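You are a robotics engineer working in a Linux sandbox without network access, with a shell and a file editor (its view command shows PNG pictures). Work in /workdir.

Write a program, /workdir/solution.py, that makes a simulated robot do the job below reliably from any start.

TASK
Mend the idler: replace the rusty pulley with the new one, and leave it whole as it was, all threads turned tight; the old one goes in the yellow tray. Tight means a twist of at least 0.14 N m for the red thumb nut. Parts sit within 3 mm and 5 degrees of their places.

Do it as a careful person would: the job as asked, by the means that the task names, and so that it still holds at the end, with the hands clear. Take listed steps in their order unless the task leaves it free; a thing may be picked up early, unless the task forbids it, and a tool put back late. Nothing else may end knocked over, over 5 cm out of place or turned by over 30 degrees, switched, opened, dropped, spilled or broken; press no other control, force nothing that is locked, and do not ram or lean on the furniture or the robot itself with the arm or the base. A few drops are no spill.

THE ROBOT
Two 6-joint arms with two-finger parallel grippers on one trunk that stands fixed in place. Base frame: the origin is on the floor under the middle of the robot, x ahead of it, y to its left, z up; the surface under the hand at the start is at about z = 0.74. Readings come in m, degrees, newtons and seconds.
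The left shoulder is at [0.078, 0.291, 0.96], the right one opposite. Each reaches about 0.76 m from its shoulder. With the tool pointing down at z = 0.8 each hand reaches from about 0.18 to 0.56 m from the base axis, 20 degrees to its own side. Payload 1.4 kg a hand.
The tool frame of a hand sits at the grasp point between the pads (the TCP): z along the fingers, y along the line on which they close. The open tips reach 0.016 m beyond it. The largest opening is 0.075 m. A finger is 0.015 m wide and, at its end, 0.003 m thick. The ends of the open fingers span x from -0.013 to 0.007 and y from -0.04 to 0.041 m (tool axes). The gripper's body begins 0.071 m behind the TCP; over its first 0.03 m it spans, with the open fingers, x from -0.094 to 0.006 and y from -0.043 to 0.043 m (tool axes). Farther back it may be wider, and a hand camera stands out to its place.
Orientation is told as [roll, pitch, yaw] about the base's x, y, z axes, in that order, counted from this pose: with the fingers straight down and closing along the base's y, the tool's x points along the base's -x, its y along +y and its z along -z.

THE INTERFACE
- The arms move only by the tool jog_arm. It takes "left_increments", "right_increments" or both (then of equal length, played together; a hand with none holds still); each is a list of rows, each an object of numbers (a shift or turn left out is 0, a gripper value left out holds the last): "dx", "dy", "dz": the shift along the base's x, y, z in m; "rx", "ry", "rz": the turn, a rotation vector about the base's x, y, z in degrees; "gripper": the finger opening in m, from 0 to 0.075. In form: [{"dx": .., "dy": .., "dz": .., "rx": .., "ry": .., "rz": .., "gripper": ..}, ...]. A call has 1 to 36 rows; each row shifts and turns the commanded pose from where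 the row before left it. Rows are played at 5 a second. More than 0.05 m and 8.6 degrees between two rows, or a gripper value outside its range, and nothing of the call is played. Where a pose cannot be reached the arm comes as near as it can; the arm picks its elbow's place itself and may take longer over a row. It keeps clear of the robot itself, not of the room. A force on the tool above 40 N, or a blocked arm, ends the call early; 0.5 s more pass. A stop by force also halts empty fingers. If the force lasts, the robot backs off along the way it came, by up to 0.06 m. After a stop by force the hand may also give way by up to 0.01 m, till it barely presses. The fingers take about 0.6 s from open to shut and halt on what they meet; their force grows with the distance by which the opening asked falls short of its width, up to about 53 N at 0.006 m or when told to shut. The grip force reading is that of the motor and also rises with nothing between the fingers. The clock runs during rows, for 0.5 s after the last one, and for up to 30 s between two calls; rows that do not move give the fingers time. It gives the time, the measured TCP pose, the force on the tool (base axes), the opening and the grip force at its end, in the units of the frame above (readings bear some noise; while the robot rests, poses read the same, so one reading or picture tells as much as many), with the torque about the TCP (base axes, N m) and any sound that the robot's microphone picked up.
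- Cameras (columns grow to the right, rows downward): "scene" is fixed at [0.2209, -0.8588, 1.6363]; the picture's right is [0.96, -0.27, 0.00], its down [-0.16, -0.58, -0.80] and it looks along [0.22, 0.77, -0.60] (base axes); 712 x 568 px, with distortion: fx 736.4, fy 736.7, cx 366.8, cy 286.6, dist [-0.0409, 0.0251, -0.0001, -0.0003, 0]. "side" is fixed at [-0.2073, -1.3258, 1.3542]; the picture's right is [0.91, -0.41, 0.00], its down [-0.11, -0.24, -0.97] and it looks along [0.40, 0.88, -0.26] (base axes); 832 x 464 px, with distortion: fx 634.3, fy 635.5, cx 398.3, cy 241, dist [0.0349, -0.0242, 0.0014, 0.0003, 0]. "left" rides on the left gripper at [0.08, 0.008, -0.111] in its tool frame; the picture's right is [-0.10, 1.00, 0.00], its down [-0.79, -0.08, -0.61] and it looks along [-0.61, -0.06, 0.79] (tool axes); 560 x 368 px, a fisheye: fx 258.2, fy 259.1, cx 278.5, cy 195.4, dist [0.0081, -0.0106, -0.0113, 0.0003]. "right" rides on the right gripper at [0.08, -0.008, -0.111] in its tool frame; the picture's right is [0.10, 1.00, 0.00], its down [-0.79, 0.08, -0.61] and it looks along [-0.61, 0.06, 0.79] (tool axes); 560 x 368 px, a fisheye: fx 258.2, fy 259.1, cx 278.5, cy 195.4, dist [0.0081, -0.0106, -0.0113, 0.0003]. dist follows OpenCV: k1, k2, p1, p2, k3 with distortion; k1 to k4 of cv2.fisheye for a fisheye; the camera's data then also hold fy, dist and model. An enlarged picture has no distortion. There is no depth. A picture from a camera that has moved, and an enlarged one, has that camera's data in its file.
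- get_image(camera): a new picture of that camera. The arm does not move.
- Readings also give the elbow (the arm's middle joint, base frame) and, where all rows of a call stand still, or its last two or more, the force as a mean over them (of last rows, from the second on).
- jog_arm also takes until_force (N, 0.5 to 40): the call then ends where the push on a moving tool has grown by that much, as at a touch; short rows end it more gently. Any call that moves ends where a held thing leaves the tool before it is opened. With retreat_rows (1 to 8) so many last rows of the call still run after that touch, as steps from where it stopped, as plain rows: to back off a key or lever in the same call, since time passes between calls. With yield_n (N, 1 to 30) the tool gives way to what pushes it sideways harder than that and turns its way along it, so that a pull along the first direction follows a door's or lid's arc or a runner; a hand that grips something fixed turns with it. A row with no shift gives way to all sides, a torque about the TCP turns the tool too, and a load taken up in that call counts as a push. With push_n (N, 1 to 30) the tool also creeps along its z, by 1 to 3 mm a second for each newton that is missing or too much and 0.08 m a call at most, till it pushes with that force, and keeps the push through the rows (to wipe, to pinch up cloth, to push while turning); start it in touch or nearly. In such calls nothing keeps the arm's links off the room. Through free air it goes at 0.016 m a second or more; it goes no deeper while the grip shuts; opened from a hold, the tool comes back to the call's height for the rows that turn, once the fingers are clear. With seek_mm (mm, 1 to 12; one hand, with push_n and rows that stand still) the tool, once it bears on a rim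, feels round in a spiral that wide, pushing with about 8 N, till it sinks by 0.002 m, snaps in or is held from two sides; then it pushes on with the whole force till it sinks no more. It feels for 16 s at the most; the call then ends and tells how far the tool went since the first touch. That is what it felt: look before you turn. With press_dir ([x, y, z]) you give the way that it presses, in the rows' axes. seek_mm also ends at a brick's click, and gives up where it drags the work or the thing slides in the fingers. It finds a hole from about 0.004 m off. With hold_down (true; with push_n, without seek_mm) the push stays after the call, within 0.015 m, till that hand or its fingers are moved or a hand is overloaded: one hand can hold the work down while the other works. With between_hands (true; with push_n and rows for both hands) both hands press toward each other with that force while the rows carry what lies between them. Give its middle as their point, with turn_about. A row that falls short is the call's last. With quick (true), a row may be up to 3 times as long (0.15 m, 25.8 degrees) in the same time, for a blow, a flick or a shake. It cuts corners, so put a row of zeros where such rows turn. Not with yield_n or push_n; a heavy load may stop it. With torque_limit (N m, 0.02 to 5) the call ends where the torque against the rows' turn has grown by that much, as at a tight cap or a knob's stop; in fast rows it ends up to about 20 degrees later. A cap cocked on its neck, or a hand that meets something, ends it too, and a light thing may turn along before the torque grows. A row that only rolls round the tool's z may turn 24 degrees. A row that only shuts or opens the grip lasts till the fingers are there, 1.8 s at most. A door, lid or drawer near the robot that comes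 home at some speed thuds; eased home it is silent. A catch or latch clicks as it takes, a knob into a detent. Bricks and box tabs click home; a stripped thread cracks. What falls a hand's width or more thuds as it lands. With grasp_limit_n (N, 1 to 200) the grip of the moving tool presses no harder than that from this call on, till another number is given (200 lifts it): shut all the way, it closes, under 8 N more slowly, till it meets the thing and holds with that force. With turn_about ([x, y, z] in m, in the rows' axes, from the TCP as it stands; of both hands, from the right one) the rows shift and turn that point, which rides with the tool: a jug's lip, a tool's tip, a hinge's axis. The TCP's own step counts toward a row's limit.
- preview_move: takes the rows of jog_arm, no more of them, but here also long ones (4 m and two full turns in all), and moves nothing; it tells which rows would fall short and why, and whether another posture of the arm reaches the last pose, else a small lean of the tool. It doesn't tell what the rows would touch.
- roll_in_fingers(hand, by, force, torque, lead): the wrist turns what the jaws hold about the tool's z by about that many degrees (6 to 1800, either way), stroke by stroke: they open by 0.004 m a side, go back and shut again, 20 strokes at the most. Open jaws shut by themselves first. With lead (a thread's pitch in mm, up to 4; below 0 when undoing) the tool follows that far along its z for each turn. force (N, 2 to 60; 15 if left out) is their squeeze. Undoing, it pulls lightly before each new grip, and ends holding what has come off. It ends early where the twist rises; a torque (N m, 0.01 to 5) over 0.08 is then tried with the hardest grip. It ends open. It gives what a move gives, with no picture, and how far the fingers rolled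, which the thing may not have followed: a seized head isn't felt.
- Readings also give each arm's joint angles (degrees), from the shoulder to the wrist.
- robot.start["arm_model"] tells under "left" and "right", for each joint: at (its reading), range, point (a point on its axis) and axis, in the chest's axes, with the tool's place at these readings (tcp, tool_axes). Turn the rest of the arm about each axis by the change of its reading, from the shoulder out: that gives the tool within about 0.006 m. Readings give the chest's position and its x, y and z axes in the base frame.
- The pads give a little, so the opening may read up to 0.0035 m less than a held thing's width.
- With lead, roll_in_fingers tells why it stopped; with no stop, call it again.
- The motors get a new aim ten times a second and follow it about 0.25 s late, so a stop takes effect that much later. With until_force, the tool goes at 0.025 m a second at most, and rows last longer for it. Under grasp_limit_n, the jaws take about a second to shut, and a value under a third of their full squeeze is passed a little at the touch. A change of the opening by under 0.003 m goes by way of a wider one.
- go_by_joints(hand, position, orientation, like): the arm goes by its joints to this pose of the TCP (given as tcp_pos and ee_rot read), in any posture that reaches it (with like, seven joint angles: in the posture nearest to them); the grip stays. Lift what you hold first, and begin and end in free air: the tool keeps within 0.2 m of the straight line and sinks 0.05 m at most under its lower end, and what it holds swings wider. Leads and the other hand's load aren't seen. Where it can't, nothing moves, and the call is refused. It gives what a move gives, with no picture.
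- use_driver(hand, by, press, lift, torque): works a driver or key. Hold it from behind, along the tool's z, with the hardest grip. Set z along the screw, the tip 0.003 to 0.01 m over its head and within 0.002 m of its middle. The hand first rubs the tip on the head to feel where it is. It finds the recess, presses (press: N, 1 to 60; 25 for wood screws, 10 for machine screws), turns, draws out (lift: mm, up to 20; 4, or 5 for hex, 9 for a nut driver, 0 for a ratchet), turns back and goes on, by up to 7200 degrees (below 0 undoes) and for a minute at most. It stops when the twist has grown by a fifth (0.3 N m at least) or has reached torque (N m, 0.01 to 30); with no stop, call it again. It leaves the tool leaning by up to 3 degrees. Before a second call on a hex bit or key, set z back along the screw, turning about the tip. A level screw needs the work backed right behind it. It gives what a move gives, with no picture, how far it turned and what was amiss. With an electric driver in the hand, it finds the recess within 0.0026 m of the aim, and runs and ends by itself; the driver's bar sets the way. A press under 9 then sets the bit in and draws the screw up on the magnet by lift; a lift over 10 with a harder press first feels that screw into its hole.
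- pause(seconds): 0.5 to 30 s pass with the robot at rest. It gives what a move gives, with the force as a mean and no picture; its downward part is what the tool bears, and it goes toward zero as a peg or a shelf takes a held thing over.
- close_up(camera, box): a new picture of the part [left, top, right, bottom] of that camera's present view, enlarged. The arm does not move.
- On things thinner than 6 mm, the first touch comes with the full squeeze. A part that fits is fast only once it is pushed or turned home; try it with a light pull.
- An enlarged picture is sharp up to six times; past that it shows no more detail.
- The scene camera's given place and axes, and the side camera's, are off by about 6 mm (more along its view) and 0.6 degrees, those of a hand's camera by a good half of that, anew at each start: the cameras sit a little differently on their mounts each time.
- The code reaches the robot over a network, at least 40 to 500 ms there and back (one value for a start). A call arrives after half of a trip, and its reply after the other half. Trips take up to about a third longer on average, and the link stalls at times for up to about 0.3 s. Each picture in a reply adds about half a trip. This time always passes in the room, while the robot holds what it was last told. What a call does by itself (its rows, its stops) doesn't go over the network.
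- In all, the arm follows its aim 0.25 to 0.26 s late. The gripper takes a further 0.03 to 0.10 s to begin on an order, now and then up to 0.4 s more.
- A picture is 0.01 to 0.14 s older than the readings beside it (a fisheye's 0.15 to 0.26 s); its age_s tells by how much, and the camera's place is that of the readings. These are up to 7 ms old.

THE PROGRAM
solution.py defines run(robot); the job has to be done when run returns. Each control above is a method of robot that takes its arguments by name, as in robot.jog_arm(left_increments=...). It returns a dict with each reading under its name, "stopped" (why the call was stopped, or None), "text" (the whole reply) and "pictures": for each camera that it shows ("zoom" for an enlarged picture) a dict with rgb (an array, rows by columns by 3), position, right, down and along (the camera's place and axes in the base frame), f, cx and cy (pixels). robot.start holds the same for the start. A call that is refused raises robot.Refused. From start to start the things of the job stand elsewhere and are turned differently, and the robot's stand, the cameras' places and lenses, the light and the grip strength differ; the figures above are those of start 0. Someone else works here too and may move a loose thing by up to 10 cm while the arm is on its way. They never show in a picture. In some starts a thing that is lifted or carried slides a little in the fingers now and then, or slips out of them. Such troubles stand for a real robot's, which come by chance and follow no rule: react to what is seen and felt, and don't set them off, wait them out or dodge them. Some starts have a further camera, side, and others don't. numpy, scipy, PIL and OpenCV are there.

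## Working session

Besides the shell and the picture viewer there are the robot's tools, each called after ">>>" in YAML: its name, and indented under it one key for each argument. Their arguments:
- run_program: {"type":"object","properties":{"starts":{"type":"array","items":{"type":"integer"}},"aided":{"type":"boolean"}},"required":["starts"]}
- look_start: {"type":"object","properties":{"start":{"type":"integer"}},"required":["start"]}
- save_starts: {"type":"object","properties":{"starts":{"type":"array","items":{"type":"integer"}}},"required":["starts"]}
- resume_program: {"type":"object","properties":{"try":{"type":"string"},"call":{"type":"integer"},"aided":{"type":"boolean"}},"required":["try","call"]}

Start 0 reads:
time_s: 0.0
left_tcp_pos: [0.2916, 0.1616, 0.9979]
left_ee_rot: [-0.5, 0.0, -0.2]
left_ft_force: [-0.7, -0.2, 0.3]
left_wrist_torque: [0.0, 0.03, -0.02]
left_grip_width: 0.0751
left_gripper_force: 0.0
left_joint angles: [26.4, 7.8, 0.0, 92.2, 79.8, 89.6, 26.2]
left_elbow: [0.1097, 0.2746, 1.2238]
right_tcp_pos: [0.2627, -0.076, 0.9977]
right_ee_rot: [0.0, -0.1, 0.2]
right_ft_force: [-1.5, -0.1, -0.8]
right_wrist_torque: [0.02, 0.01, 0.0]
right_grip_width: 0.0751
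right_gripper_force: 0.1
right_joint angles: [42.3, 13.5, 0.0, 85.4, 81.1, 90.0, 42.1]
right_elbow: [0.1192, -0.2428, 1.2146]
chest position: [0.0002, 0.0, 0.9601]
chest axes: [[1.0, 0.0, 0.0], [0.0, 1.0, 0.0], [0.0, 0.0, 1.0]]
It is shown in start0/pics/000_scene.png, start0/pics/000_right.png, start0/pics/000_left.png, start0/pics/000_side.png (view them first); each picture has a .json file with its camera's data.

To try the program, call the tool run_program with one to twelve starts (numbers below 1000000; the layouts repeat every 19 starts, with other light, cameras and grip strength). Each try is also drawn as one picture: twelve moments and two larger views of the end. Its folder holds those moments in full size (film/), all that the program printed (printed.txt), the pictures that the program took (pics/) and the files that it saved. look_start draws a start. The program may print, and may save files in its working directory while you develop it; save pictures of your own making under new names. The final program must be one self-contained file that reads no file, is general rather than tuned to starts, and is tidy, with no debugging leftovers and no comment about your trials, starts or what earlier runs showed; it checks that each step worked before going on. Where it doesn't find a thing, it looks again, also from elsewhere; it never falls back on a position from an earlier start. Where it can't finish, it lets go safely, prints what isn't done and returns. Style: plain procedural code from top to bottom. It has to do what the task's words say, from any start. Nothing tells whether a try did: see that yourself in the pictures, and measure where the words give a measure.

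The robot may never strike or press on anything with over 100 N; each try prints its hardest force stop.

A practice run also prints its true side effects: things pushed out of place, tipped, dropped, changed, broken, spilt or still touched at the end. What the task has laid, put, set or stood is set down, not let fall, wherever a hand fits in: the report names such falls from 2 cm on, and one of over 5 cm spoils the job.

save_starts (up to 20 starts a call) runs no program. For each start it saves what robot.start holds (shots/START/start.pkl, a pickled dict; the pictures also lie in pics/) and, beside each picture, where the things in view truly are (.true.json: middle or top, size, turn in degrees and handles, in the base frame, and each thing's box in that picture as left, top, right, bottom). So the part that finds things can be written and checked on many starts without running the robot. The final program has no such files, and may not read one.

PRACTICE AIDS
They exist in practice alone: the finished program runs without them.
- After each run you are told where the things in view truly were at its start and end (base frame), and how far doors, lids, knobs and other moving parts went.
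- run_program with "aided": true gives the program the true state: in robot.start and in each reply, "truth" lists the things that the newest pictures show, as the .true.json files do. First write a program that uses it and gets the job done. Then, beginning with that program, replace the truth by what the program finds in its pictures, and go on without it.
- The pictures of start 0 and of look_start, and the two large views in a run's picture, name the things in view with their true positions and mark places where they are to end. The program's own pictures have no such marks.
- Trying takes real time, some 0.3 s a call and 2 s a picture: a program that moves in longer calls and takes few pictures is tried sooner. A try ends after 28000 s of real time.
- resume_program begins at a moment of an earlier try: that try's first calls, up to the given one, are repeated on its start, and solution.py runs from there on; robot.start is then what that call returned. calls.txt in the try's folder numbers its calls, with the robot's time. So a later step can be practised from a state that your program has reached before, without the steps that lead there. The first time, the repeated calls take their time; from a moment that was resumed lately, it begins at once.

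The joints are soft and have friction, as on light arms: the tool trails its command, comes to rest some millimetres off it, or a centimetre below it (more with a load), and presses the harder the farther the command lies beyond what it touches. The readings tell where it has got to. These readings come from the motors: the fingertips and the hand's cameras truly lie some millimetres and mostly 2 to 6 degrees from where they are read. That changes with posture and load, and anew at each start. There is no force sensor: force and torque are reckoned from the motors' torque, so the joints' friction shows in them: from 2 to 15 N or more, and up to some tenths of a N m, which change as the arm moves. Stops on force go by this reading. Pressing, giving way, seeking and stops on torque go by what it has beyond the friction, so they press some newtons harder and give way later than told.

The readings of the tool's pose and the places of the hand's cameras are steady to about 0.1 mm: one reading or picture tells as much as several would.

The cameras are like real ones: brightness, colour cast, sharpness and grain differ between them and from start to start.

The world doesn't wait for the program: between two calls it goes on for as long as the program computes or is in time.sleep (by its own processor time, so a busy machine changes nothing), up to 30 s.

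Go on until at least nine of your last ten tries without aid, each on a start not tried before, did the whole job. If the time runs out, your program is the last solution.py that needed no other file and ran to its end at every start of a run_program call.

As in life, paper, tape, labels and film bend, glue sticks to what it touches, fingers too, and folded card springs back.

```bash
cd /workdir && ls -laR . | head -100 && cat start0/pics/*.json
```

```text
.:
total 16
drwxr-xr-x  4 agent agent 4096 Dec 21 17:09 .
drwxr-xr-x 22 root  root  4096 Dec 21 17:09 ..
drwxr-xr-x  2 agent agent 4096 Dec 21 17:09 pics
drwxr-xr-x  3 agent agent 4096 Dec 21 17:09 start0

./pics:
total 8
drwxr-xr-x 2 agent agent 4096 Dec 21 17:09 .
drwxr-xr-x 4 agent agent 4096 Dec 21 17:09 ..

./start0:
total 12
drwxr-xr-x 3 agent agent 4096 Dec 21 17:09 .
drwxr-xr-x 4 agent agent 4096 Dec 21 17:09 ..
drwxr-xr-x 2 agent agent 4096 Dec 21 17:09 pics

./start0/pics:
total 1444
drwxr-xr-x 2 agent agent   4096 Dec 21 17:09 .
drwxr-xr-x 3 agent agent   4096 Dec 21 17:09 ..
-rw-r--r-- 1 agent agent    272 Jan  1  1970 000_left.json
-rw-r--r-- 1 agent agent 251711 Jan  1  1970 000_left.png
-rw-r--r-- 1 agent agent    275 Jan  1  1970 000_right.json
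-rw-r--r-- 1 agent agent 264980 Jan  1  1970 000_right.png
-rw-r--r-- 1 agent agent    279 Jan  1  1970 000_scene.json
-rw-r--r-- 1 agent agent 486724 Jan  1  1970 000_scene.png
-rw-r--r-- 1 agent agent    276 Jan  1  1970 000_side.json
-rw-r--r-- 1 agent agent 445637 Jan  1  1970 000_side.png
{"position": [0.2103, 0.1702, 1.109], "right": [0.1, 0.995, -0.0076], "down": [0.7861, -0.0743, 0.6136], "along": [0.6099, -0.0674, -0.7896], "f": 258.2, "cx": 278.5, "cy": 195.4, "fy": 259.1, "dist": [0.0081, -0.0106, -0.0113, 0.0003], "model": "fisheye", "age_s": 0.211}{"position": [0.183, -0.0839, 1.1089], "right": [-0.1008, 0.995, -0.0005], "down": [0.7853, 0.0799, 0.6139], "along": [0.6109, 0.0614, -0.7893], "f": 258.2, "cx": 278.5, "cy": 195.4, "fy": 259.1, "dist": [0.0081, -0.0106, -0.0113, 0.0003], "model": "fisheye", "age_s": 0.162}{"position": [0.2209, -0.8588, 1.6363], "right": [0.9631, -0.2692, 0.0], "down": [-0.1607, -0.5751, -0.8021], "along": [0.2159, 0.7725, -0.5971], "f": 736.4, "cx": 366.8, "cy": 286.6, "fy": 736.7, "dist": [-0.0409, 0.0251, -0.0001, -0.0003, 0], "model": "radial", "age_s": 0.053}{"position": [-0.2073, -1.3258, 1.3542], "right": [0.9105, -0.4134, 0.0], "down": [-0.1079, -0.2376, -0.9653], "along": [0.3991, 0.879, -0.261], "f": 634.3, "cx": 398.3, "cy": 241.0, "fy": 635.5, "dist": [0.0349, -0.0242, 0.0014, 0.0003, 0], "model": "radial", "age_s": 0.034}
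```

View /workdir/start0/pics/000_scene.png

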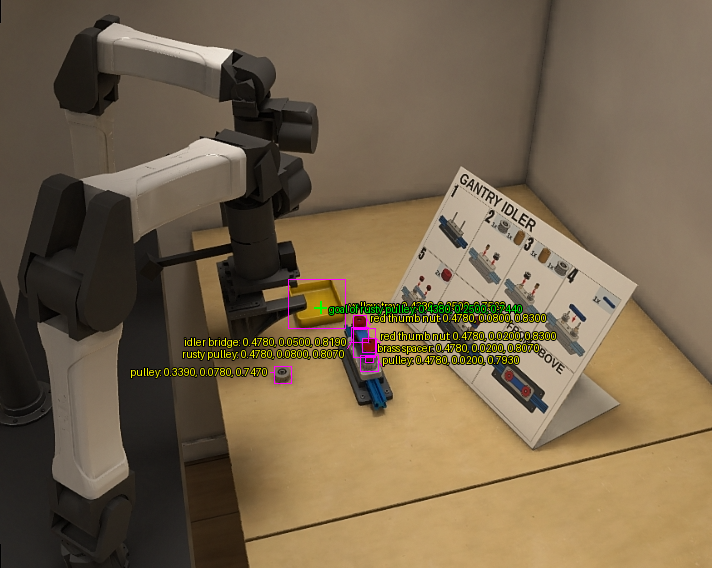

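View /workdir/start0/pics/000_right.png

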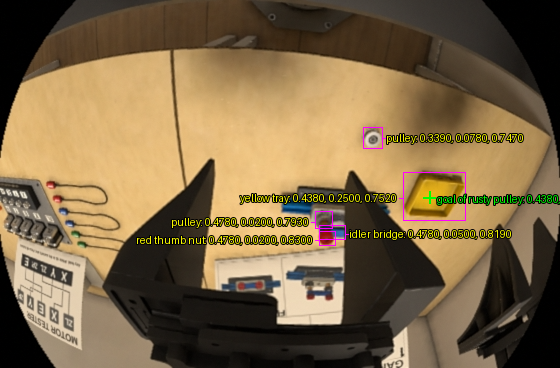

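View /workdir/start0/pics/000_left.png

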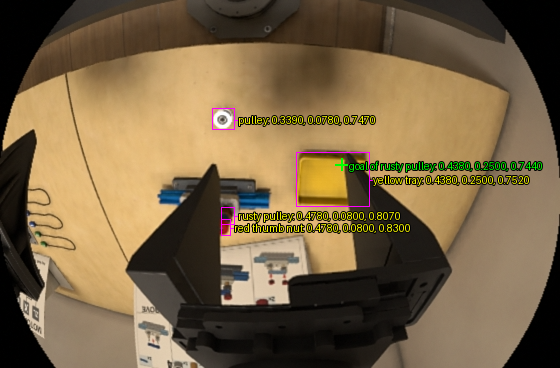

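View /workdir/start0/pics/000_side.png

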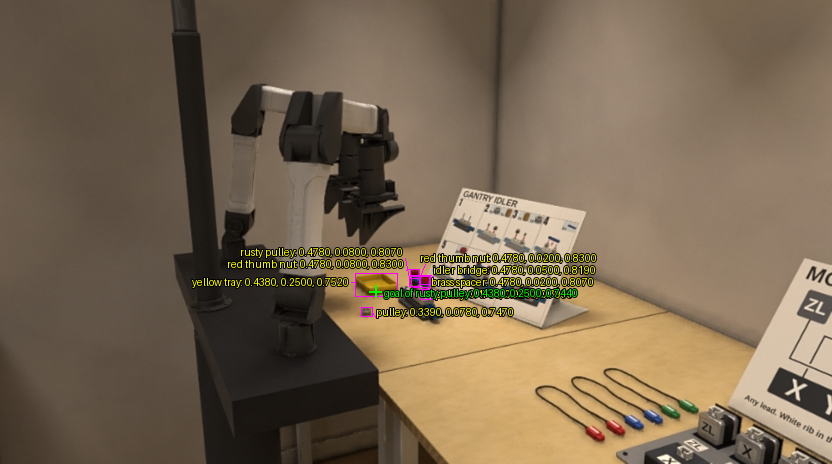

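>>> save_starts:
  starts: [0,1,2,3,4,5,6,7,8,9,10,11,12,13,14,15,16,17,18]

```text
shots/0: start.pkl, pics/000_scene.true.json, pics/000_right.true.json, pics/000_left.true.json, pics/000_side.true.json
shots/1: start.pkl, pics/000_scene.true.json, pics/000_right.true.json, pics/000_left.true.json, pics/000_side.true.json
shots/2: start.pkl, pics/000_scene.true.json, pics/000_right.true.json, pics/000_left.true.json, pics/000_side.true.json
shots/3: start.pkl, pics/000_scene.true.json, pics/000_right.true.json, pics/000_left.true.json, pics/000_side.true.json
shots/4: start.pkl, pics/000_scene.true.json, pics/000_right.true.json, pics/000_left.true.json, pics/000_side.true.json
shots/5: start.pkl, pics/000_scene.true.json, pics/000_right.true.json, pics/000_left.true.json, pics/000_side.true.json
shots/6: start.pkl, pics/000_scene.true.json, pics/000_right.true.json, pics/000_left.true.json, pics/000_side.true.json
shots/7: start.pkl, pics/000_scene.true.json, pics/000_right.true.json, pics/000_left.true.json, pics/000_side.true.json
shots/8: start.pkl, pics/000_scene.true.json, pics/000_right.true.json, pics/000_left.true.json, pics/000_side.true.json
shots/9: start.pkl, pics/000_scene.true.json, pics/000_right.true.json, pics/000_left.true.json, pics/000_side.true.json
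shots/10: start.pkl, pics/000_scene.true.json, pics/000_right.true.json, pics/000_left.true.json, pics/000_side.true.json
shots/11: start.pkl, pics/000_scene.true.json, pics/000_right.true.json, pics/000_left.true.json, pics/000_side.true.json
shots/12: start.pkl, pics/000_scene.true.json, pics/000_right.true.json, pics/000_left.true.json, pics/000_side.true.json
shots/13: start.pkl, pics/000_scene.true.json, pics/000_right.true.json, pics/000_left.true.json, pics/000_side.true.json
shots/14: start.pkl, pics/000_scene.true.json, pics/000_right.true.json, pics/000_left.true.json, pics/000_side.true.json
shots/15: start.pkl, pics/000_scene.true.json, pics/000_right.true.json, pics/000_left.true.json, pics/000_side.true.json
shots/16: start.pkl, pics/000_scene.true.json, pics/000_right.true.json, pics/000_left.true.json, pics/000_side.true.json
shots/17: start.pkl, pics/000_scene.true.json, pics/000_right.true.json, pics/000_left.true.json, pics/000_side.true.json
shots/18: start.pkl, pics/000_scene.true.json, pics/000_right.true.json, pics/000_left.true.json, pics/000_side.true.json
```

```bash
cd /workdir && python3 -c "
import sys, numpy, scipy, cv2, PIL
print(sys.version, numpy.__version__, scipy.__version__, cv2.__version__, PIL.__version__)"; nproc; free -g; pip list 2>/dev/null | head -50
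```

```text
3.13.15 (main, Aug  5 2026, 12:25:43) [GCC 15.3.0] 2.3.5 1.16.1 4.12.0 12.3.0
2
               total        used        free      shared  buff/cache   available
Mem:               3           0           3           0           0           3
Swap:              0           0           0
```

```bash
cd /workdir && ls -R shots/0 && cat shots/0/pics/000_scene.true.json && python3 -c "
import pickle
d=pickle.load(open('shots/0/start.pkl','rb'))
for k,v in d.items():
    if k=='pictures':
        for c,p in v.items(): print(c,{a:(b if a!='rgb' else b.shape) for a,b in p.items()})
    else: print(k,':',v)
"
```

```text
shots/0:
pics
start.pkl

shots/0/pics:
000_left.json
000_left.png
000_left.true.json
000_right.json
000_right.png
000_right.true.json
000_scene.json
000_scene.png
000_scene.true.json
000_side.json
000_side.png
000_side.true.json
{"time_s": 0.0, "things": [{"name": "pulley", "centre": [0.339, 0.078, 0.747], "size": [0.028, 0.028, 0.014], "yaw": 32.0, "tilt": 0, "foot_top_z": [0.74, 0.754], "box": [274, 366, 291, 383]}, {"name": "pulley", "centre": [0.478, 0.02, 0.793], "size": [0.028, 0.028, 0.014], "yaw": -90.0, "tilt": 0, "foot_top_z": [0.786, 0.8], "box": [360, 355, 378, 371]}, {"name": "brass spacer", "centre": [0.478, 0.02, 0.807], "size": [0.013, 0.013, 0.014], "yaw": -90.0, "tilt": 0, "foot_top_z": [0.8, 0.814], "box": [365, 356, 373, 362]}, {"name": "idler bridge", "centre": [0.478, 0.05, 0.819], "size": [0.081, 0.021, 0.009], "yaw": -90.0, "tilt": 0, "foot_top_z": [0.814, 0.823], "box": [353, 328, 375, 357]}, {"name": "red thumb nut", "centre": [0.478, 0.08, 0.83], "size": [0.024, 0.024, 0.014], "yaw": -90.0, "tilt": 0, "foot_top_z": [0.823, 0.837], "box": [353, 315, 366, 329]}, {"name": "red thumb nut", "centre": [0.478, 0.02, 0.83], "size":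 [0.024, 0.024, 0.014], "yaw": -90.0, "tilt": 0, "foot_top_z": [0.823, 0.837], "box": [362, 338, 376, 352]}, {"name": "rusty pulley", "centre": [0.478, 0.08, 0.807], "size": [0.028, 0.028, 0.014], "yaw": -90.0, "tilt": 0, "foot_top_z": [0.8, 0.814], "box": [351, 327, 368, 342]}, {"name": "yellow tray", "top": [0.438, 0.25, 0.744], "size": [0.104, 0.084], "yaw": -90.0}, {"name": "yellow tray", "centre": [0.438, 0.25, 0.752], "size": [0.11, 0.09, 0.025], "yaw": -90.0, "tilt": 0, "foot_top_z": [0.74, 0.765], "box": [288, 279, 345, 328]}]}stopped : None
text : time_s: 0.0
left_tcp_pos: [0.2916, 0.1616, 0.9979]
left_ee_rot: [-0.5, 0.0, -0.2]
left_ft_force: [-0.7, -0.2, 0.3]
left_wrist_torque: [0.0, 0.03, -0.02]
left_grip_width: 0.0751
left_gripper_force: 0.0
left_joint angles: [26.4, 7.8, 0.0, 92.2, 79.8, 89.6, 26.2]
left_elbow: [0.1097, 0.2746, 1.2238]
right_tcp_pos: [0.2627, -0.076, 0.9977]
right_ee_rot: [0.0, -0.1, 0.2]
right_ft_force: [-1.5, -0.1, -0.8]
right_wrist_torque: [0.02, 0.01, 0.0]
right_grip_width: 0.0751
right_gripper_force: 0.1
right_joint angles: [42.3, 13.5, 0.0, 85.4, 81.1, 90.0, 42.1]
right_elbow: [0.1192, -0.2428, 1.2146]
chest position: [0.0002, 0.0, 0.9601]
chest axes: [[1.0, 0.0, 0.0], [0.0, 1.0, 0.0], [0.0, 0.0, 1.0]]
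time_s : 0.0
left_tcp_pos : [0.2916, 0.1616, 0.9979]
left_ee_rot : [-0.5, 0.0, -0.2]
left_ft_force : [-0.7, -0.2, 0.3]
left_wrist_torque : [0.0, 0.03, -0.02]
left_grip_width : 0.0751
left_gripper_force : 0.0
left_joint angles : [26.4, 7.8, 0.0, 92.2, 79.8, 89.6, 26.2]
left_elbow : [0.1097, 0.2746, 1.2238]
right_tcp_pos : [0.2627, -0.076, 0.9977]
right_ee_rot : [0.0, -0.1, 0.2]
right_ft_force : [-1.5, -0.1, -0.8]
right_wrist_torque : [0.02, 0.01, 0.0]
right_grip_width : 0.0751
right_gripper_force : 0.1
right_joint angles : [42.3, 13.5, 0.0, 85.4, 81.1, 90.0, 42.1]
right_elbow : [0.1192, -0.2428, 1.2146]
chest position : [0.0002, 0.0, 0.9601]
chest axes : [[1.0, 0.0, 0.0], [0.0, 1.0, 0.0], [0.0, 0.0, 1.0]]
scene {'position': array([ 0.2209, -0.8588,  1.6363]), 'right': array([ 0.9631, -0.2692,  0.    ]), 'down': array([-0.1607, -0.5751, -0.8021]), 'along': array([ 0.2159,  0.7725, -0.5971]), 'f': 736.4, 'cx': 366.8, 'cy': 286.6, 'fy': 736.7, 'dist': array([-0.0409,  0.0251, -0.0001, -0.0003,  0.    ]), 'model': 'radial', 'age_s': 0.053, 'rgb': (568, 712, 3)}
right {'position': array([ 0.183 , -0.0839,  1.1089]), 'right': array([-1.008e-01,  9.950e-01, -5.000e-04]), 'down': array([0.7853, 0.0799, 0.6139]), 'along': array([ 0.6109,  0.0614, -0.7893]), 'f': 258.2, 'cx': 278.5, 'cy': 195.4, 'fy': 259.1, 'dist': array([ 0.0081, -0.0106, -0.0113,  0.0003]), 'model': 'fisheye', 'age_s': 0.162, 'rgb': (368, 560, 3)}
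left {'position': array([0.2103, 0.1702, 1.109 ]), 'right': array([ 0.1   ,  0.995 , -0.0076]), 'down': array([ 0.7861, -0.0743,  0.6136]), 'along': array([ 0.6099, -0.0674, -0.7896]), 'f': 258.2, 'cx': 278.5, 'cy': 195.4, 'fy': 259.1, 'dist': array([ 0.0081, -0.0106, -0.0113,  0.0003]), 'model': 'fisheye', 'age_s': 0.211, 'rgb': (368, 560, 3)}
side {'position': array([-0.2073, -1.3258,  1.3542]), 'right': array([ 0.9105, -0.4134,  0.    ]), 'down': array([-0.1079, -0.2376, -0.9653]), 'along': array([ 0.3991,  0.879 , -0.261 ]), 'f': 634.3, 'cx': 398.3, 'cy': 241.0, 'fy': 635.5, 'dist': array([ 0.0349, -0.0242,  0.0014,  0.0003,  0.    ]), 'model': 'radial', 'age_s': 0.034, 'rgb': (464, 832, 3)}
arm_model : {'left': {'at': [26.42, 7.81, 0.0, 92.2, 79.8, 89.58, 26.24], 'range': [[-148.0, 173.0], [-88.0, 118.0], [0.0, 0.0], [2.0, 175.0], [-88.0, 88.0], [2.0, 178.0], [-118.0, 118.0]], 'point': [[0.06, 0.3, -0.0409], [0.0779, 0.2911, 0.0], [0.0779, 0.2911, 0.0], [0.11, 0.2751, 0.2615], [0.3354, 0.1631, 0.2781], [0.371, 0.1454, 0.2042], [0.3357, 0.1627, 0.1688]], 'axis': [[0.0, 0.0, -1.0], [0.445, 0.8955, 0.0], [0.0, 0.0, 0.0], [0.445, 0.8955, 0.0], [0.445, 0.8955, 0.0], [0.8955, -0.445, 0.0033], [0.0003, 0.0081, 1.0]], 'slides': [False, False, False, False, False, False, False], 'tcp': [0.2916, 0.1618, 0.0378], 'tool_axes': [[-1.0, 0.0032, 0.0003], [0.0032, 1.0, -0.0081], [-0.0003, -0.0081, -1.0]]}, 'right': {'at': [42.28, 13.52, 0.0, 85.39, 81.06, 90.05, 42.12], 'range': [[-148.0, 173.0], [-88.0, 118.0], [0.0, 0.0], [2.0, 175.0], [-88.0, 88.0], [2.0, 178.0], [-118.0, 118.0]], 'point': [[0.06, -0.3, -0.0409], [0.0748, -0.2865, 0.0], [0.0748, -0.2865, 0.0], [0.1204, -0.245, 0.2567], [0.3064, -0.0759, 0.278], [0.3357, -0.0493, 0.2041], [0.3065, -0.0759, 0.1687]], 'axis': [[0.0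, 0.0, 1.0], [-0.6728, 0.7399, 0.0], [0.0, 0.0, 0.0], [-0.6728, 0.7399, 0.0], [-0.6728, 0.7399, 0.0], [-0.7399, -0.6728, -0.0007], [0.0011, -0.0001, -1.0]], 'slides': [False, False, False, False, False, False, False], 'tcp': [0.2626, -0.0761, 0.0377], 'tool_axes': [[-1.0, -0.0029, -0.0011], [-0.0029, 1.0, -0.0001], [0.0011, -0.0001, -1.0]]}}
```

```bash
cd /workdir && python3 -c "
import json,pickle
for s in range(19):
    seen={}
    for c in ['scene','left','right','side']:
        try: t=json.load(open(f'shots/{s}/pics/000_{c}.true.json'))
        except Exception as e: continue
        items=t if isinstance(t,list) else t.get('things',t)
        for it in items:
            key=json.dumps({k:v for k,v in it.items() if k!='box'})
            seen[key]=1
    d=pickle.load(open(f'shots/{s}/start.pkl','rb'))
    print(s, d['left_tcp_pos'], d['right_tcp_pos'], d.get('chest position'), list(d['pictures']))
    if s<2:
        for k in seen: print('   ',k)
"
```

```text
0 [0.2916, 0.1616, 0.9979] [0.2627, -0.076, 0.9977] [0.0002, 0.0, 0.9601] ['scene', 'right', 'left', 'side']
    {"name": "pulley", "centre": [0.339, 0.078, 0.747], "size": [0.028, 0.028, 0.014], "yaw": 32.0, "tilt": 0, "foot_top_z": [0.74, 0.754]}
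    {"name": "pulley", "centre": [0.478, 0.02, 0.793], "size": [0.028, 0.028, 0.014], "yaw": -90.0, "tilt": 0, "foot_top_z": [0.786, 0.8]}
    {"name": "brass spacer", "centre": [0.478, 0.02, 0.807], "size": [0.013, 0.013, 0.014], "yaw": -90.0, "tilt": 0, "foot_top_z": [0.8, 0.814]}
    {"name": "idler bridge", "centre": [0.478, 0.05, 0.819], "size": [0.081, 0.021, 0.009], "yaw": -90.0, "tilt": 0, "foot_top_z": [0.814, 0.823]}
    {"name": "red thumb nut", "centre": [0.478, 0.08, 0.83], "size": [0.024, 0.024, 0.014], "yaw": -90.0, "tilt": 0, "foot_top_z": [0.823, 0.837]}
    {"name": "red thumb nut", "centre": [0.478, 0.02, 0.83], "size": [0.024, 0.024, 0.014], "yaw": -90.0, "tilt": 0, "foot_top_z": [0.823, 0.837]}
    {"name": "rusty pulley", "centre": [0.478, 0.08, 0.807], "size": [0.028, 0.028, 0.014], "yaw": -90.0, "tilt": 0, "foot_top_z": [0.8, 0.814]}
    {"name": "yellow tray", "top": [0.438, 0.25, 0.744], "size": [0.104, 0.084], "yaw": -90.0}
    {"name": "yellow tray", "centre": [0.438, 0.25, 0.752], "size": [0.11, 0.09, 0.025], "yaw": -90.0, "tilt": 0, "foot_top_z": [0.74, 0.765]}
1 [0.2859, 0.1738, 0.9977] [0.2624, -0.0773, 1.0266] [0.0001, -0.0001, 0.9599] ['scene', 'right', 'left', 'side']
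    {"name": "pulley", "centre": [0.556, 0.123, 0.747], "size": [0.028, 0.028, 0.014], "yaw": -91.0, "tilt": 0, "foot_top_z": [0.74, 0.754]}
    {"name": "pulley", "centre": [0.478, 0.02, 0.793], "size": [0.028, 0.028, 0.014], "yaw": -90.0, "tilt": 0, "foot_top_z": [0.786, 0.8]}
    {"name": "brass spacer", "centre": [0.478, 0.02, 0.807], "size": [0.013, 0.013, 0.014], "yaw": -90.0, "tilt": 0, "foot_top_z": [0.8, 0.814]}
    {"name": "idler bridge", "centre": [0.478, 0.05, 0.819], "size": [0.081, 0.021, 0.009], "yaw": -90.0, "tilt": 0, "foot_top_z": [0.814, 0.823]}
    {"name": "red thumb nut", "centre": [0.478, 0.08, 0.83], "size": [0.024, 0.024, 0.014], "yaw": -90.0, "tilt": 0, "foot_top_z": [0.823, 0.837]}
    {"name": "red thumb nut", "centre": [0.478, 0.02, 0.83], "size": [0.024, 0.024, 0.014], "yaw": -90.0, "tilt": 0, "foot_top_z": [0.823, 0.837]}
    {"name": "rusty pulley", "centre": [0.478, 0.08, 0.807], "size": [0.028, 0.028, 0.014], "yaw": -90.0, "tilt": 0, "foot_top_z": [0.8, 0.814]}
    {"name": "yellow tray", "top": [0.438, 0.25, 0.744], "size": [0.104, 0.084], "yaw": -90.0}
    {"name": "yellow tray", "centre": [0.438, 0.25, 0.752], "size": [0.11, 0.09, 0.025], "yaw": -90.0, "tilt": 0, "foot_top_z": [0.74, 0.765]}
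2 [0.265, 0.072, 0.9974] [0.2938, -0.1608, 0.9977] [0.0, 0.0001, 0.9602] ['scene', 'right', 'left', 'side']
3 [0.2959, 0.1531, 0.9979] [0.3119, -0.1199, 0.9974] [-0.0001, -0.0, 0.96] ['scene', 'right', 'left', 'side']
4 [0.2718, 0.0315, 0.9977] [0.3317, -0.214, 0.9978] [-0.0, 0.0002, 0.9601] ['scene', 'right', 'left', 'side']
5 [0.3121, 0.1206, 0.9975] [0.2933, -0.16, 1.0198] [0.0001, 0.0001, 0.96] ['scene', 'right', 'left', 'side']
6 [0.3124, 0.2405, 0.9977] [0.2857, -0.4228, 0.9966] [-0.0, 0.0001, 0.9601] ['scene', 'right', 'left', 'side']
7 [0.3255, 0.223, 0.9977] [0.2635, -0.0717, 1.0183] [0.0001, -0.0001, 0.9599] ['scene', 'right', 'left', 'side']
8 [0.311, 0.2436, 1.0322] [0.272, -0.0208, 0.9978] [0.0001, -0.0001, 0.96] ['scene', 'right', 'left', 'side']
9 [0.2966, 0.1542, 0.9976] [0.2828, -0.4282, 0.9958] [-0.0, -0.0, 0.9601] ['scene', 'right', 'left', 'side']
10 [0.3075, 0.1312, 0.9978] [0.2679, -0.4498, 0.9962] [-0.0, 0.0001, 0.96] ['scene', 'right', 'left', 'side']
11 [0.2834, 0.4255, 0.9954] [0.2891, -0.1671, 0.9975] [0.0, 0.0, 0.9601] ['scene', 'right', 'left', 'side']
12 [0.2619, 0.0737, 0.9979] [0.2998, -0.1469, 0.9979] [0.0002, -0.0001, 0.9601] ['scene', 'right', 'left', 'side']
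13 [0.3009, 0.145, 0.9978] [0.259, -0.0875, 0.9976] [-0.0001, -0.0001, 0.96] ['scene', 'right', 'left', 'side']
14 [0.3124, 0.3585, 0.9978] [0.2768, 0.0091, 0.9974] [0.0, 0.0, 0.9599] ['scene', 'right', 'left', 'side']
15 [0.2983, 0.1501, 0.9979] [0.2589, -0.4645, 0.9984] [-0.0, 0.0001, 0.9599] ['scene', 'right', 'left', 'side']
16 [0.2884, 0.1702, 0.9973] [0.2585, -0.0887, 0.9977] [-0.0001, -0.0002, 0.96] ['scene', 'right', 'left', 'side']
17 [0.2681, 0.0561, 0.9977] [0.3289, -0.2182, 0.9978] [-0.0, 0.0001, 0.9601] ['scene', 'right', 'left', 'side']
18 [0.2697, 0.047, 0.9975] [0.3162, -0.2358, 0.9978] [0.0, 0.0001, 0.96] ['scene', 'right', 'left', 'side']
```

```bash
cd /workdir && cat > truth_summary.py <<'E'
import json,pickle,sys
for s in range(19):
    seen={}
    for c in ['scene','left','right','side']:
        try: t=json.load(open(f'shots/{s}/pics/000_{c}.true.json'))
        except Exception as e: continue
        for it in t['things']:
            if 'centre' in it:
                seen[(it['name'],tuple(it['centre']),it['yaw'])]=1
    print(s)
    for k in sorted(seen): print('   ',k)
E
python3 truth_summary.py
python3 -c "
import cv2,numpy as np
ims=[cv2.resize(cv2.imread(f'shots/{s}/pics/000_scene.png'),(475,379)) for s in range(19)]
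ims.append(np.zeros_like(ims[0]))
cv2.imwrite('m1.png',np.vstack([np.hstack(ims[i*4:i*4+4]) for i in range(0,3)]))
cv2.imwrite('m2.png',np.vstack([np.hstack(ims[i*4:i*4+4]) for i in range(3,5)]))
"
```

```text
0
    ('brass spacer', (0.478, 0.02, 0.807), -90.0)
    ('idler bridge', (0.478, 0.05, 0.819), -90.0)
    ('pulley', (0.339, 0.078, 0.747), 32.0)
    ('pulley', (0.478, 0.02, 0.793), -90.0)
    ('red thumb nut', (0.478, 0.02, 0.83), -90.0)
    ('red thumb nut', (0.478, 0.08, 0.83), -90.0)
    ('rusty pulley', (0.478, 0.08, 0.807), -90.0)
    ('yellow tray', (0.438, 0.25, 0.752), -90.0)
1
    ('brass spacer', (0.478, 0.02, 0.807), -90.0)
    ('idler bridge', (0.478, 0.05, 0.819), -90.0)
    ('pulley', (0.478, 0.02, 0.793), -90.0)
    ('pulley', (0.556, 0.123, 0.747), -91.0)
    ('red thumb nut', (0.478, 0.02, 0.83), -90.0)
    ('red thumb nut', (0.478, 0.08, 0.83), -90.0)
    ('rusty pulley', (0.478, 0.08, 0.807), -90.0)
    ('yellow tray', (0.438, 0.25, 0.752), -90.0)
2
    ('brass spacer', (0.478, -0.08, 0.807), -90.0)
    ('brass spacer', (0.478, -0.02, 0.793), -90.0)
    ('idler bridge', (0.478, -0.05, 0.819), -90.0)
    ('leaflet', (0.68, 0.011, 0.873), -79.0)
    ('pulley', (0.388, -0.131, 0.747), -104.0)
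    ('pulley', (0.478, -0.08, 0.793), -90.0)
    ('red thumb nut', (0.478, -0.08, 0.83), -90.0)
    ('red thumb nut', (0.478, -0.02, 0.83), -90.0)
    ('rusty pulley', (0.478, -0.02, 0.807), -90.0)
    ('yellow tray', (0.438, 0.15, 0.752), -90.0)
3
    ('brass spacer', (0.478, 0.02, 0.807), -90.0)
    ('brass spacer', (0.478, 0.08, 0.793), -90.0)
    ('idler bridge', (0.478, 0.05, 0.819), -90.0)
    ('pulley', (0.362, -0.103, 0.747), -129.0)
    ('pulley', (0.478, 0.02, 0.793), -90.0)
    ('red thumb nut', (0.478, 0.02, 0.83), -90.0)
    ('red thumb nut', (0.478, 0.08, 0.83), -90.0)
    ('rusty pulley', (0.478, 0.08, 0.807), -90.0)
    ('yellow tray', (0.438, 0.25, 0.752), -90.0)
4
    ('brass spacer', (0.478, -0.13, 0.807), -90.0)
    ('brass spacer', (0.478, -0.07, 0.793), -90.0)
    ('idler bridge', (0.478, -0.1, 0.819), -90.0)
    ('pulley', (0.388, -0.273, 0.747), 52.0)
    ('pulley', (0.478, -0.13, 0.793), -90.0)
    ('red thumb nut', (0.478, -0.13, 0.83), -90.0)
    ('red thumb nut', (0.478, -0.07, 0.83), -90.0)
    ('rusty pulley', (0.478, -0.07, 0.807), -90.0)
    ('yellow tray', (0.438, 0.1, 0.752), -90.0)
5
    ('brass spacer', (0.478, -0.08, 0.807), -90.0)
    ('brass spacer', (0.478, -0.02, 0.793), -90.0)
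    ('idler bridge', (0.478, -0.05, 0.819), -90.0)
    ('leaflet', (0.676, -0.068, 0.873), -99.0)
    ('pulley', (0.428, -0.176, 0.747), -45.0)
    ('pulley', (0.478, -0.08, 0.793), -90.0)
    ('red thumb nut', (0.478, -0.08, 0.83), -90.0)
    ('red thumb nut', (0.478, -0.02, 0.83), -90.0)
    ('rusty pulley', (0.478, -0.02, 0.807), -90.0)
    ('yellow tray', (0.438, 0.15, 0.752), -90.0)
6
    ('brass spacer', (0.478, 0.02, 0.807), -90.0)
    ('brass spacer', (0.478, 0.08, 0.793), -90.0)
    ('idler bridge', (0.478, 0.05, 0.819), -90.0)
    ('pulley', (0.368, 0.113, 0.747), 29.0)
    ('pulley', (0.478, 0.02, 0.793), -90.0)
    ('red thumb nut', (0.478, 0.02, 0.83), -90.0)
    ('red thumb nut', (0.478, 0.08, 0.83), -90.0)
    ('rusty pulley', (0.478, 0.08, 0.807), -90.0)
    ('yellow tray', (0.438, 0.25, 0.752), -90.0)
7
    ('brass spacer', (0.478, 0.07, 0.807), -90.0)
    ('brass spacer', (0.478, 0.13, 0.793), -90.0)
    ('idler bridge', (0.478, 0.1, 0.819), -90.0)
    ('pulley', (0.429, -0.044, 0.747), -153.0)
    ('pulley', (0.478, 0.07, 0.793), -90.0)
    ('red thumb nut', (0.478, 0.07, 0.83), -90.0)
    ('red thumb nut', (0.478, 0.13, 0.83), -90.0)
    ('rusty pulley', (0.478, 0.13, 0.807), -90.0)
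    ('yellow tray', (0.438, 0.3, 0.752), -90.0)
8
    ('brass spacer', (0.528, 0.07, 0.807), -90.0)
    ('brass spacer', (0.528, 0.13, 0.793), -90.0)
    ('idler bridge', (0.528, 0.1, 0.819), -90.0)
    ('pulley', (0.346, 0.126, 0.747), 155.0)
    ('pulley', (0.528, 0.07, 0.793), -90.0)
    ('red thumb nut', (0.528, 0.07, 0.83), -90.0)
    ('red thumb nut', (0.528, 0.13, 0.83), -90.0)
    ('rusty pulley', (0.528, 0.13, 0.807), -90.0)
    ('yellow tray', (0.488, 0.3, 0.752), -90.0)
9
    ('brass spacer', (0.478, 0.02, 0.807), -90.0)
    ('brass spacer', (0.478, 0.08, 0.793), -90.0)
    ('idler bridge', (0.478, 0.05, 0.819), -90.0)
    ('pulley', (0.478, 0.02, 0.793), -90.0)
    ('pulley', (0.607, 0.07, 0.747), -104.0)
    ('red thumb nut', (0.478, 0.02, 0.83), -90.0)
    ('red thumb nut', (0.478, 0.08, 0.83), -90.0)
    ('rusty pulley', (0.478, 0.08, 0.807), -90.0)
    ('yellow tray', (0.438, 0.25, 0.752), -90.0)
10
    ('brass spacer', (0.478, -0.03, 0.807), -90.0)
    ('brass spacer', (0.478, 0.03, 0.793), -90.0)
    ('idler bridge', (0.478, 0.0, 0.819), -90.0)
    ('leaflet', (0.716, 0.033, 0.873), -101.0)
    ('pulley', (0.336, -0.003, 0.747), -154.0)
    ('pulley', (0.478, -0.03, 0.793), -90.0)
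    ('red thumb nut', (0.478, -0.03, 0.83), -90.0)
    ('red thumb nut', (0.478, 0.03, 0.83), -90.0)
    ('rusty pulley', (0.478, 0.03, 0.807), -90.0)
    ('yellow tray', (0.438, 0.2, 0.752), -90.0)
11
    ('brass spacer', (0.478, -0.08, 0.807), -90.0)
    ('brass spacer', (0.478, -0.02, 0.793), -90.0)
    ('idler bridge', (0.478, -0.05, 0.819), -90.0)
    ('pulley', (0.478, -0.08, 0.793), -90.0)
    ('pulley', (0.509, -0.203, 0.747), 2.0)
    ('red thumb nut', (0.478, -0.08, 0.83), -90.0)
    ('red thumb nut', (0.478, -0.02, 0.83), -90.0)
    ('rusty pulley', (0.478, -0.02, 0.807), -90.0)
    ('yellow tray', (0.359, -0.059, 0.752), 93.0)
12
    ('brass spacer', (0.478, -0.08, 0.807), -90.0)
    ('brass spacer', (0.478, -0.02, 0.793), -90.0)
    ('idler bridge', (0.478, -0.05, 0.819), -90.0)
    ('leaflet', (0.682, -0.007, 0.873), -100.0)
    ('pulley', (0.354, -0.03, 0.747), -173.0)
    ('pulley', (0.478, -0.08, 0.793), -90.0)
    ('red thumb nut', (0.478, -0.08, 0.83), -90.0)
    ('red thumb nut', (0.478, -0.02, 0.83), -90.0)
    ('rusty pulley', (0.478, -0.02, 0.807), -90.0)
    ('yellow tray', (0.438, 0.15, 0.752), -90.0)
13
    ('brass spacer', (0.478, -0.03, 0.807), -90.0)
    ('brass spacer', (0.478, 0.03, 0.793), -90.0)
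    ('idler bridge', (0.478, 0.0, 0.819), -90.0)
    ('leaflet', (0.681, 0.023, 0.873), -89.0)
    ('pulley', (0.468, -0.19, 0.747), -95.0)
    ('pulley', (0.478, -0.03, 0.793), -90.0)
    ('red thumb nut', (0.478, -0.03, 0.83), -90.0)
    ('red thumb nut', (0.478, 0.03, 0.83), -90.0)
    ('rusty pulley', (0.478, 0.03, 0.807), -90.0)
    ('yellow tray', (0.438, 0.2, 0.752), -90.0)
14
    ('brass spacer', (0.387, 0.288, 0.793), -45.0)
    ('brass spacer', (0.43, 0.246, 0.807), -45.0)
    ('idler bridge', (0.409, 0.267, 0.819), -45.0)
    ('leaflet', (0.518, 0.54, 0.873), -35.0)
    ('pulley', (0.43, 0.246, 0.793), -45.0)
    ('pulley', (0.474, 0.305, 0.747), -103.0)
    ('red thumb nut', (0.387, 0.288, 0.83), -45.0)
    ('red thumb nut', (0.43, 0.246, 0.83), -45.0)
    ('rusty pulley', (0.387, 0.289, 0.807), -45.0)
    ('yellow tray', (0.239, 0.38, 0.752), -45.0)
15
    ('brass spacer', (0.478, -0.08, 0.807), -90.0)
    ('idler bridge', (0.478, -0.05, 0.819), -90.0)
    ('pulley', (0.478, -0.08, 0.793), -90.0)
    ('pulley', (0.516, 0.092, 0.747), 5.0)
    ('red thumb nut', (0.478, -0.08, 0.83), -90.0)
    ('red thumb nut', (0.478, -0.02, 0.83), -90.0)
    ('rusty pulley', (0.478, -0.02, 0.807), -90.0)
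    ('yellow tray', (0.438, 0.15, 0.752), -90.0)
16
    ('brass spacer', (0.478, 0.02, 0.807), -90.0)
    ('brass spacer', (0.478, 0.08, 0.793), -90.0)
    ('idler bridge', (0.478, 0.05, 0.819), -90.0)
    ('pulley', (0.478, 0.02, 0.793), -90.0)
    ('pulley', (0.572, -0.024, 0.747), 84.0)
    ('red thumb nut', (0.478, 0.02, 0.83), -90.0)
    ('red thumb nut', (0.478, 0.08, 0.83), -90.0)
    ('rusty pulley', (0.478, 0.08, 0.807), -90.0)
    ('yellow tray', (0.366, 0.017, 0.752), -122.0)
17
    ('brass spacer', (0.478, -0.13, 0.807), -90.0)
    ('brass spacer', (0.478, -0.07, 0.793), -90.0)
    ('idler bridge', (0.478, -0.1, 0.819), -90.0)
    ('leaflet', (0.698, -0.016, 0.873), -102.0)
    ('pulley', (0.475, -0.287, 0.747), 22.0)
    ('pulley', (0.478, -0.13, 0.793), -90.0)
    ('red thumb nut', (0.478, -0.13, 0.83), -90.0)
    ('red thumb nut', (0.478, -0.07, 0.83), -90.0)
    ('rusty pulley', (0.478, -0.07, 0.807), -90.0)
    ('yellow tray', (0.438, 0.1, 0.752), -90.0)
18
    ('brass spacer', (0.478, -0.13, 0.807), -90.0)
    ('brass spacer', (0.478, -0.07, 0.793), -90.0)
    ('idler bridge', (0.478, -0.1, 0.819), -90.0)
    ('pulley', (0.478, -0.13, 0.793), -90.0)
    ('pulley', (0.554, -0.146, 0.747), 69.0)
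    ('red thumb nut', (0.478, -0.13, 0.83), -90.0)
    ('red thumb nut', (0.478, -0.07, 0.83), -90.0)
    ('rusty pulley', (0.478, -0.07, 0.807), -90.0)
    ('yellow tray', (0.438, 0.1, 0.752), -90.0)
```

View /workdir/m1.png

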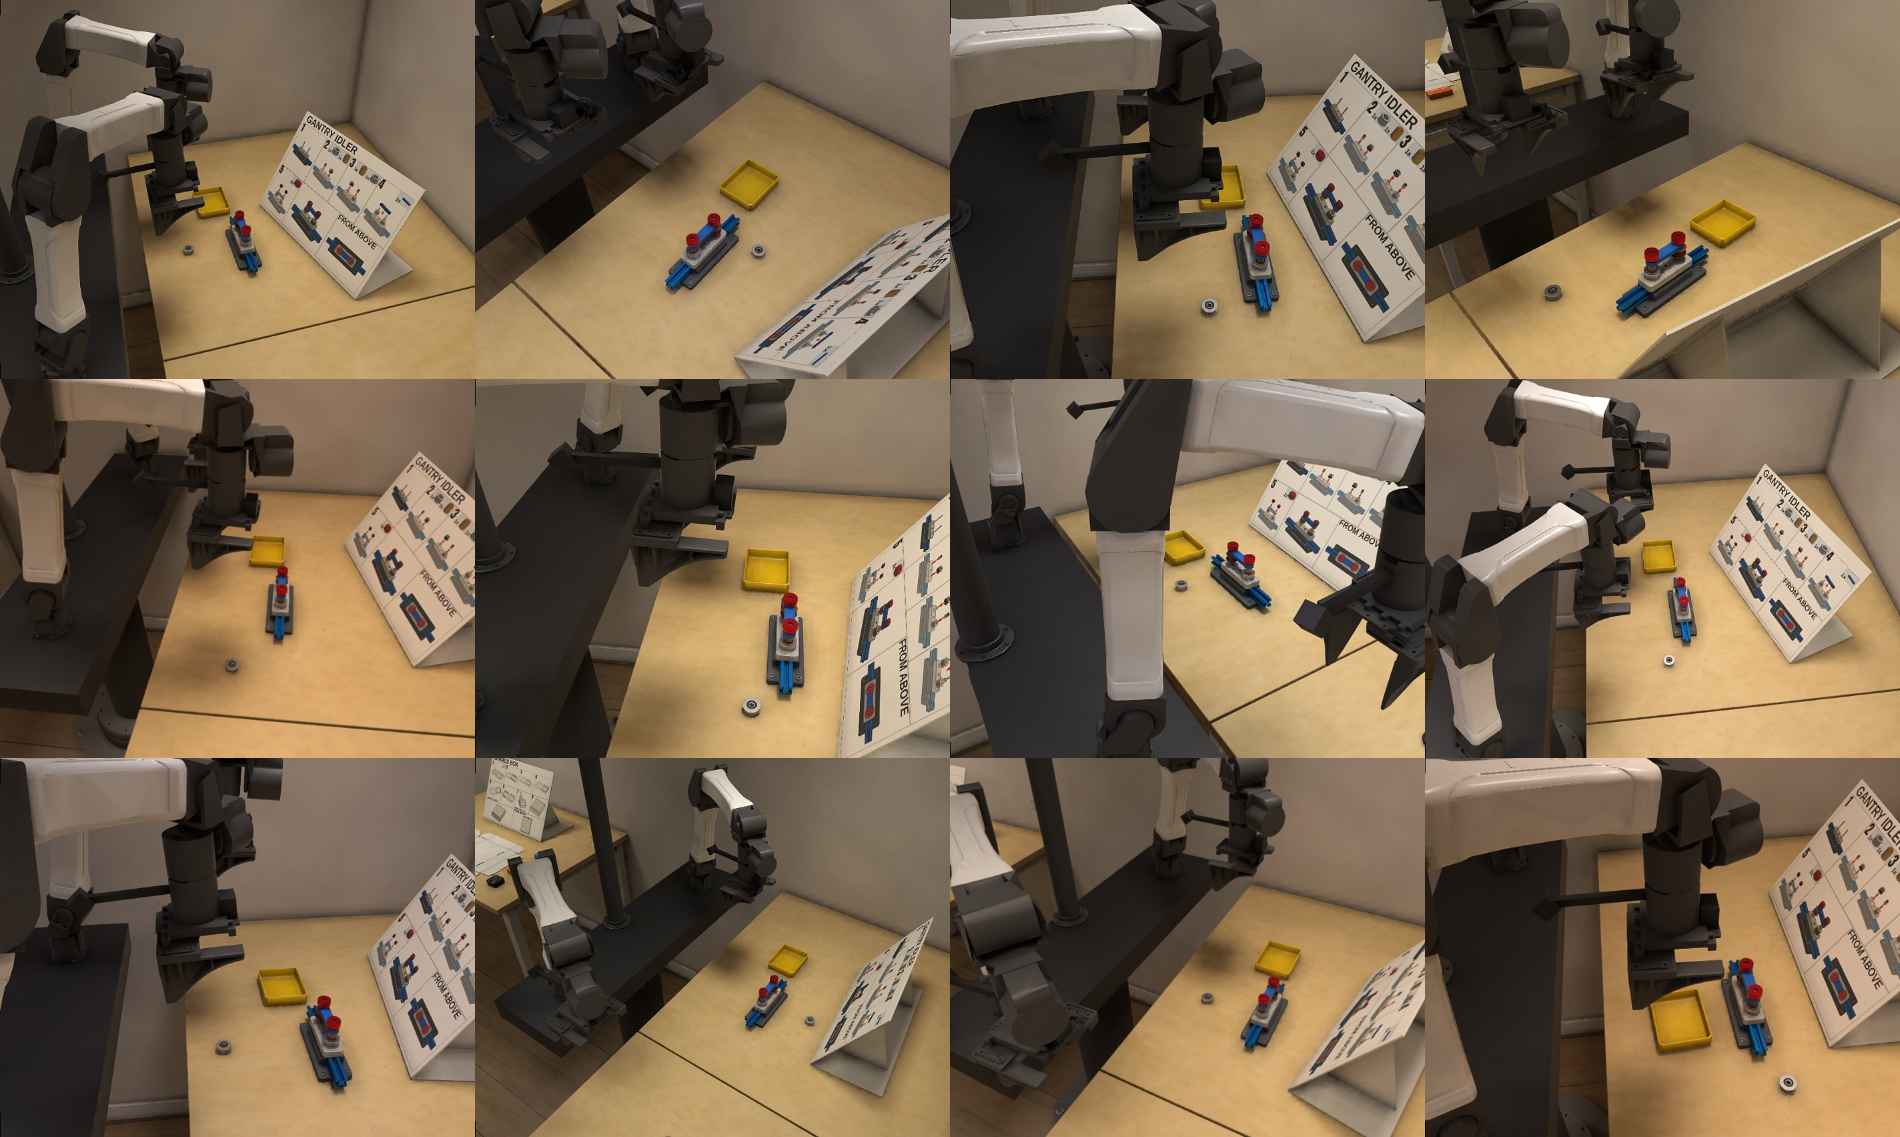

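View /workdir/m2.png

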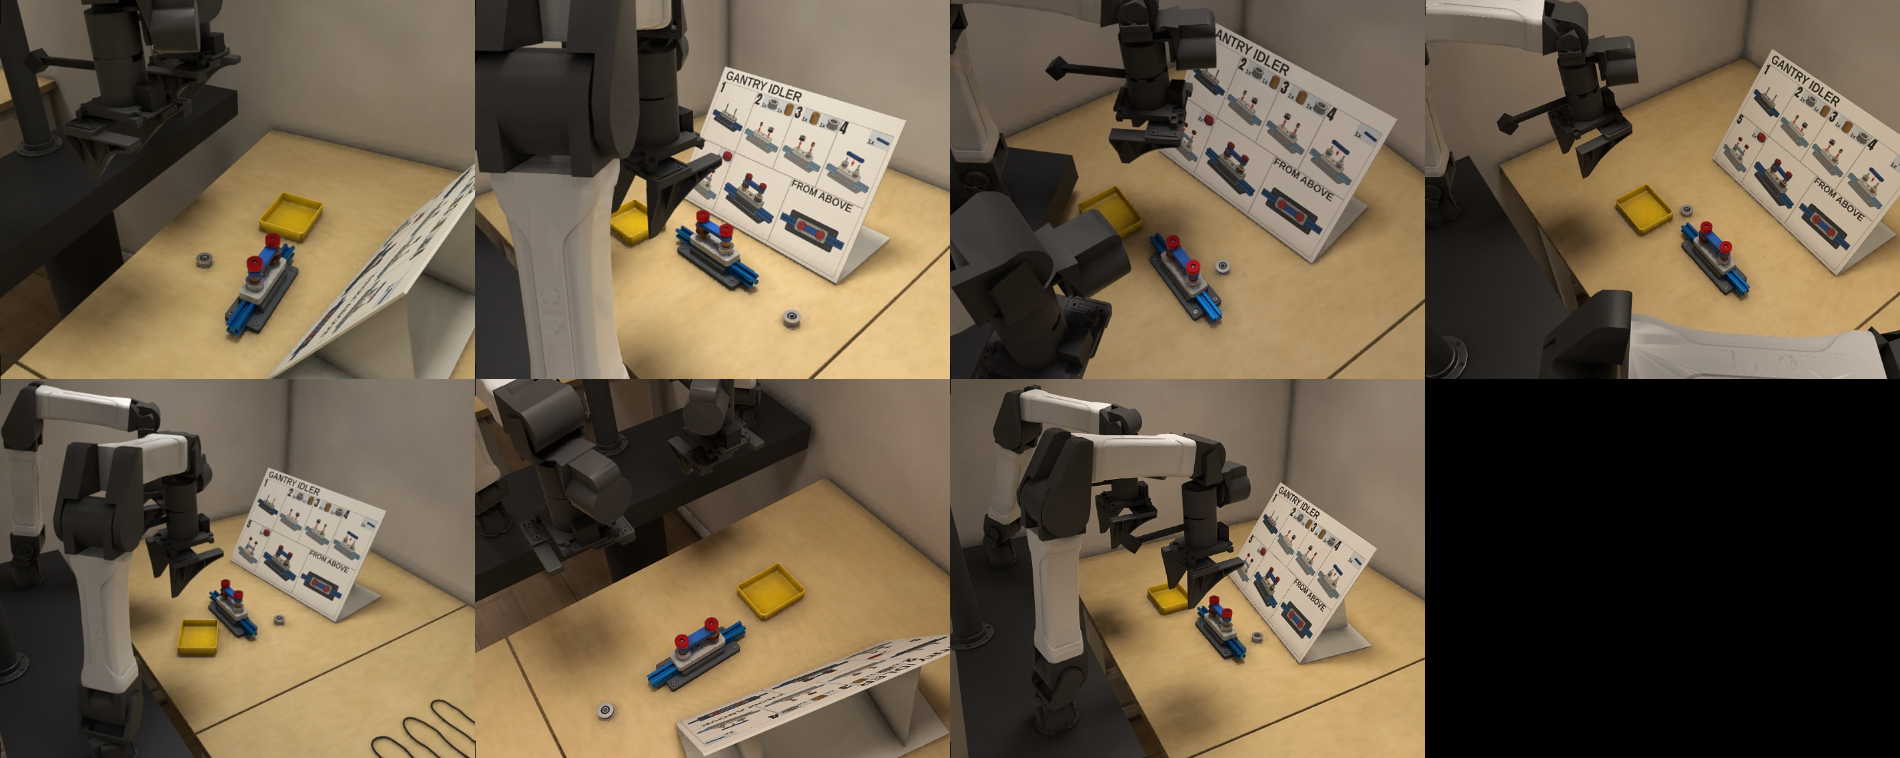

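```bash
cd /workdir && cat > solution.py <<'E'
import numpy as np
def run(robot):
    r=robot.close_up(camera="scene", box=[310,295,430,415])
    print(r['text']); print({k:v for k,v in r['pictures']['zoom'].items() if k!='rgb'}, r['pictures']['zoom']['rgb'].shape)
    r=robot.close_up(camera="scene", box=[395,160,645,450])
    r=robot.close_up(camera="side", box=[440,180,600,330])
    r=robot.close_up(camera="side", box=[380,255,460,335])
    r=robot.close_up(camera="left", box=[150,160,290,260])
    print(r['text']); print({k:v for k,v in r['pictures']['zoom'].items() if k!='rgb'}, r['pictures']['zoom']['rgb'].shape)
    r=robot.close_up(camera="right", box=[270,170,370,260])
    r=robot.close_up(camera="left", box=[190,90,250,150])
    r=robot.jog_arm(left_increments=[{"dx":0.02,"dy":-0.01}]*3)
    print(r['text']); print(r.keys(), r['pictures'].keys())
    r=robot.get_image(camera='left')
    print(r['text']); print(r.keys(), r['pictures'].keys())
    r=robot.preview_move(left_increments=[{"dx":0.1,"dy":-0.05,"dz":-0.15}])
    print(r)
    r=robot.pause(seconds=0.5)
    print(r['text'])
E
```

```text
(no output)
```

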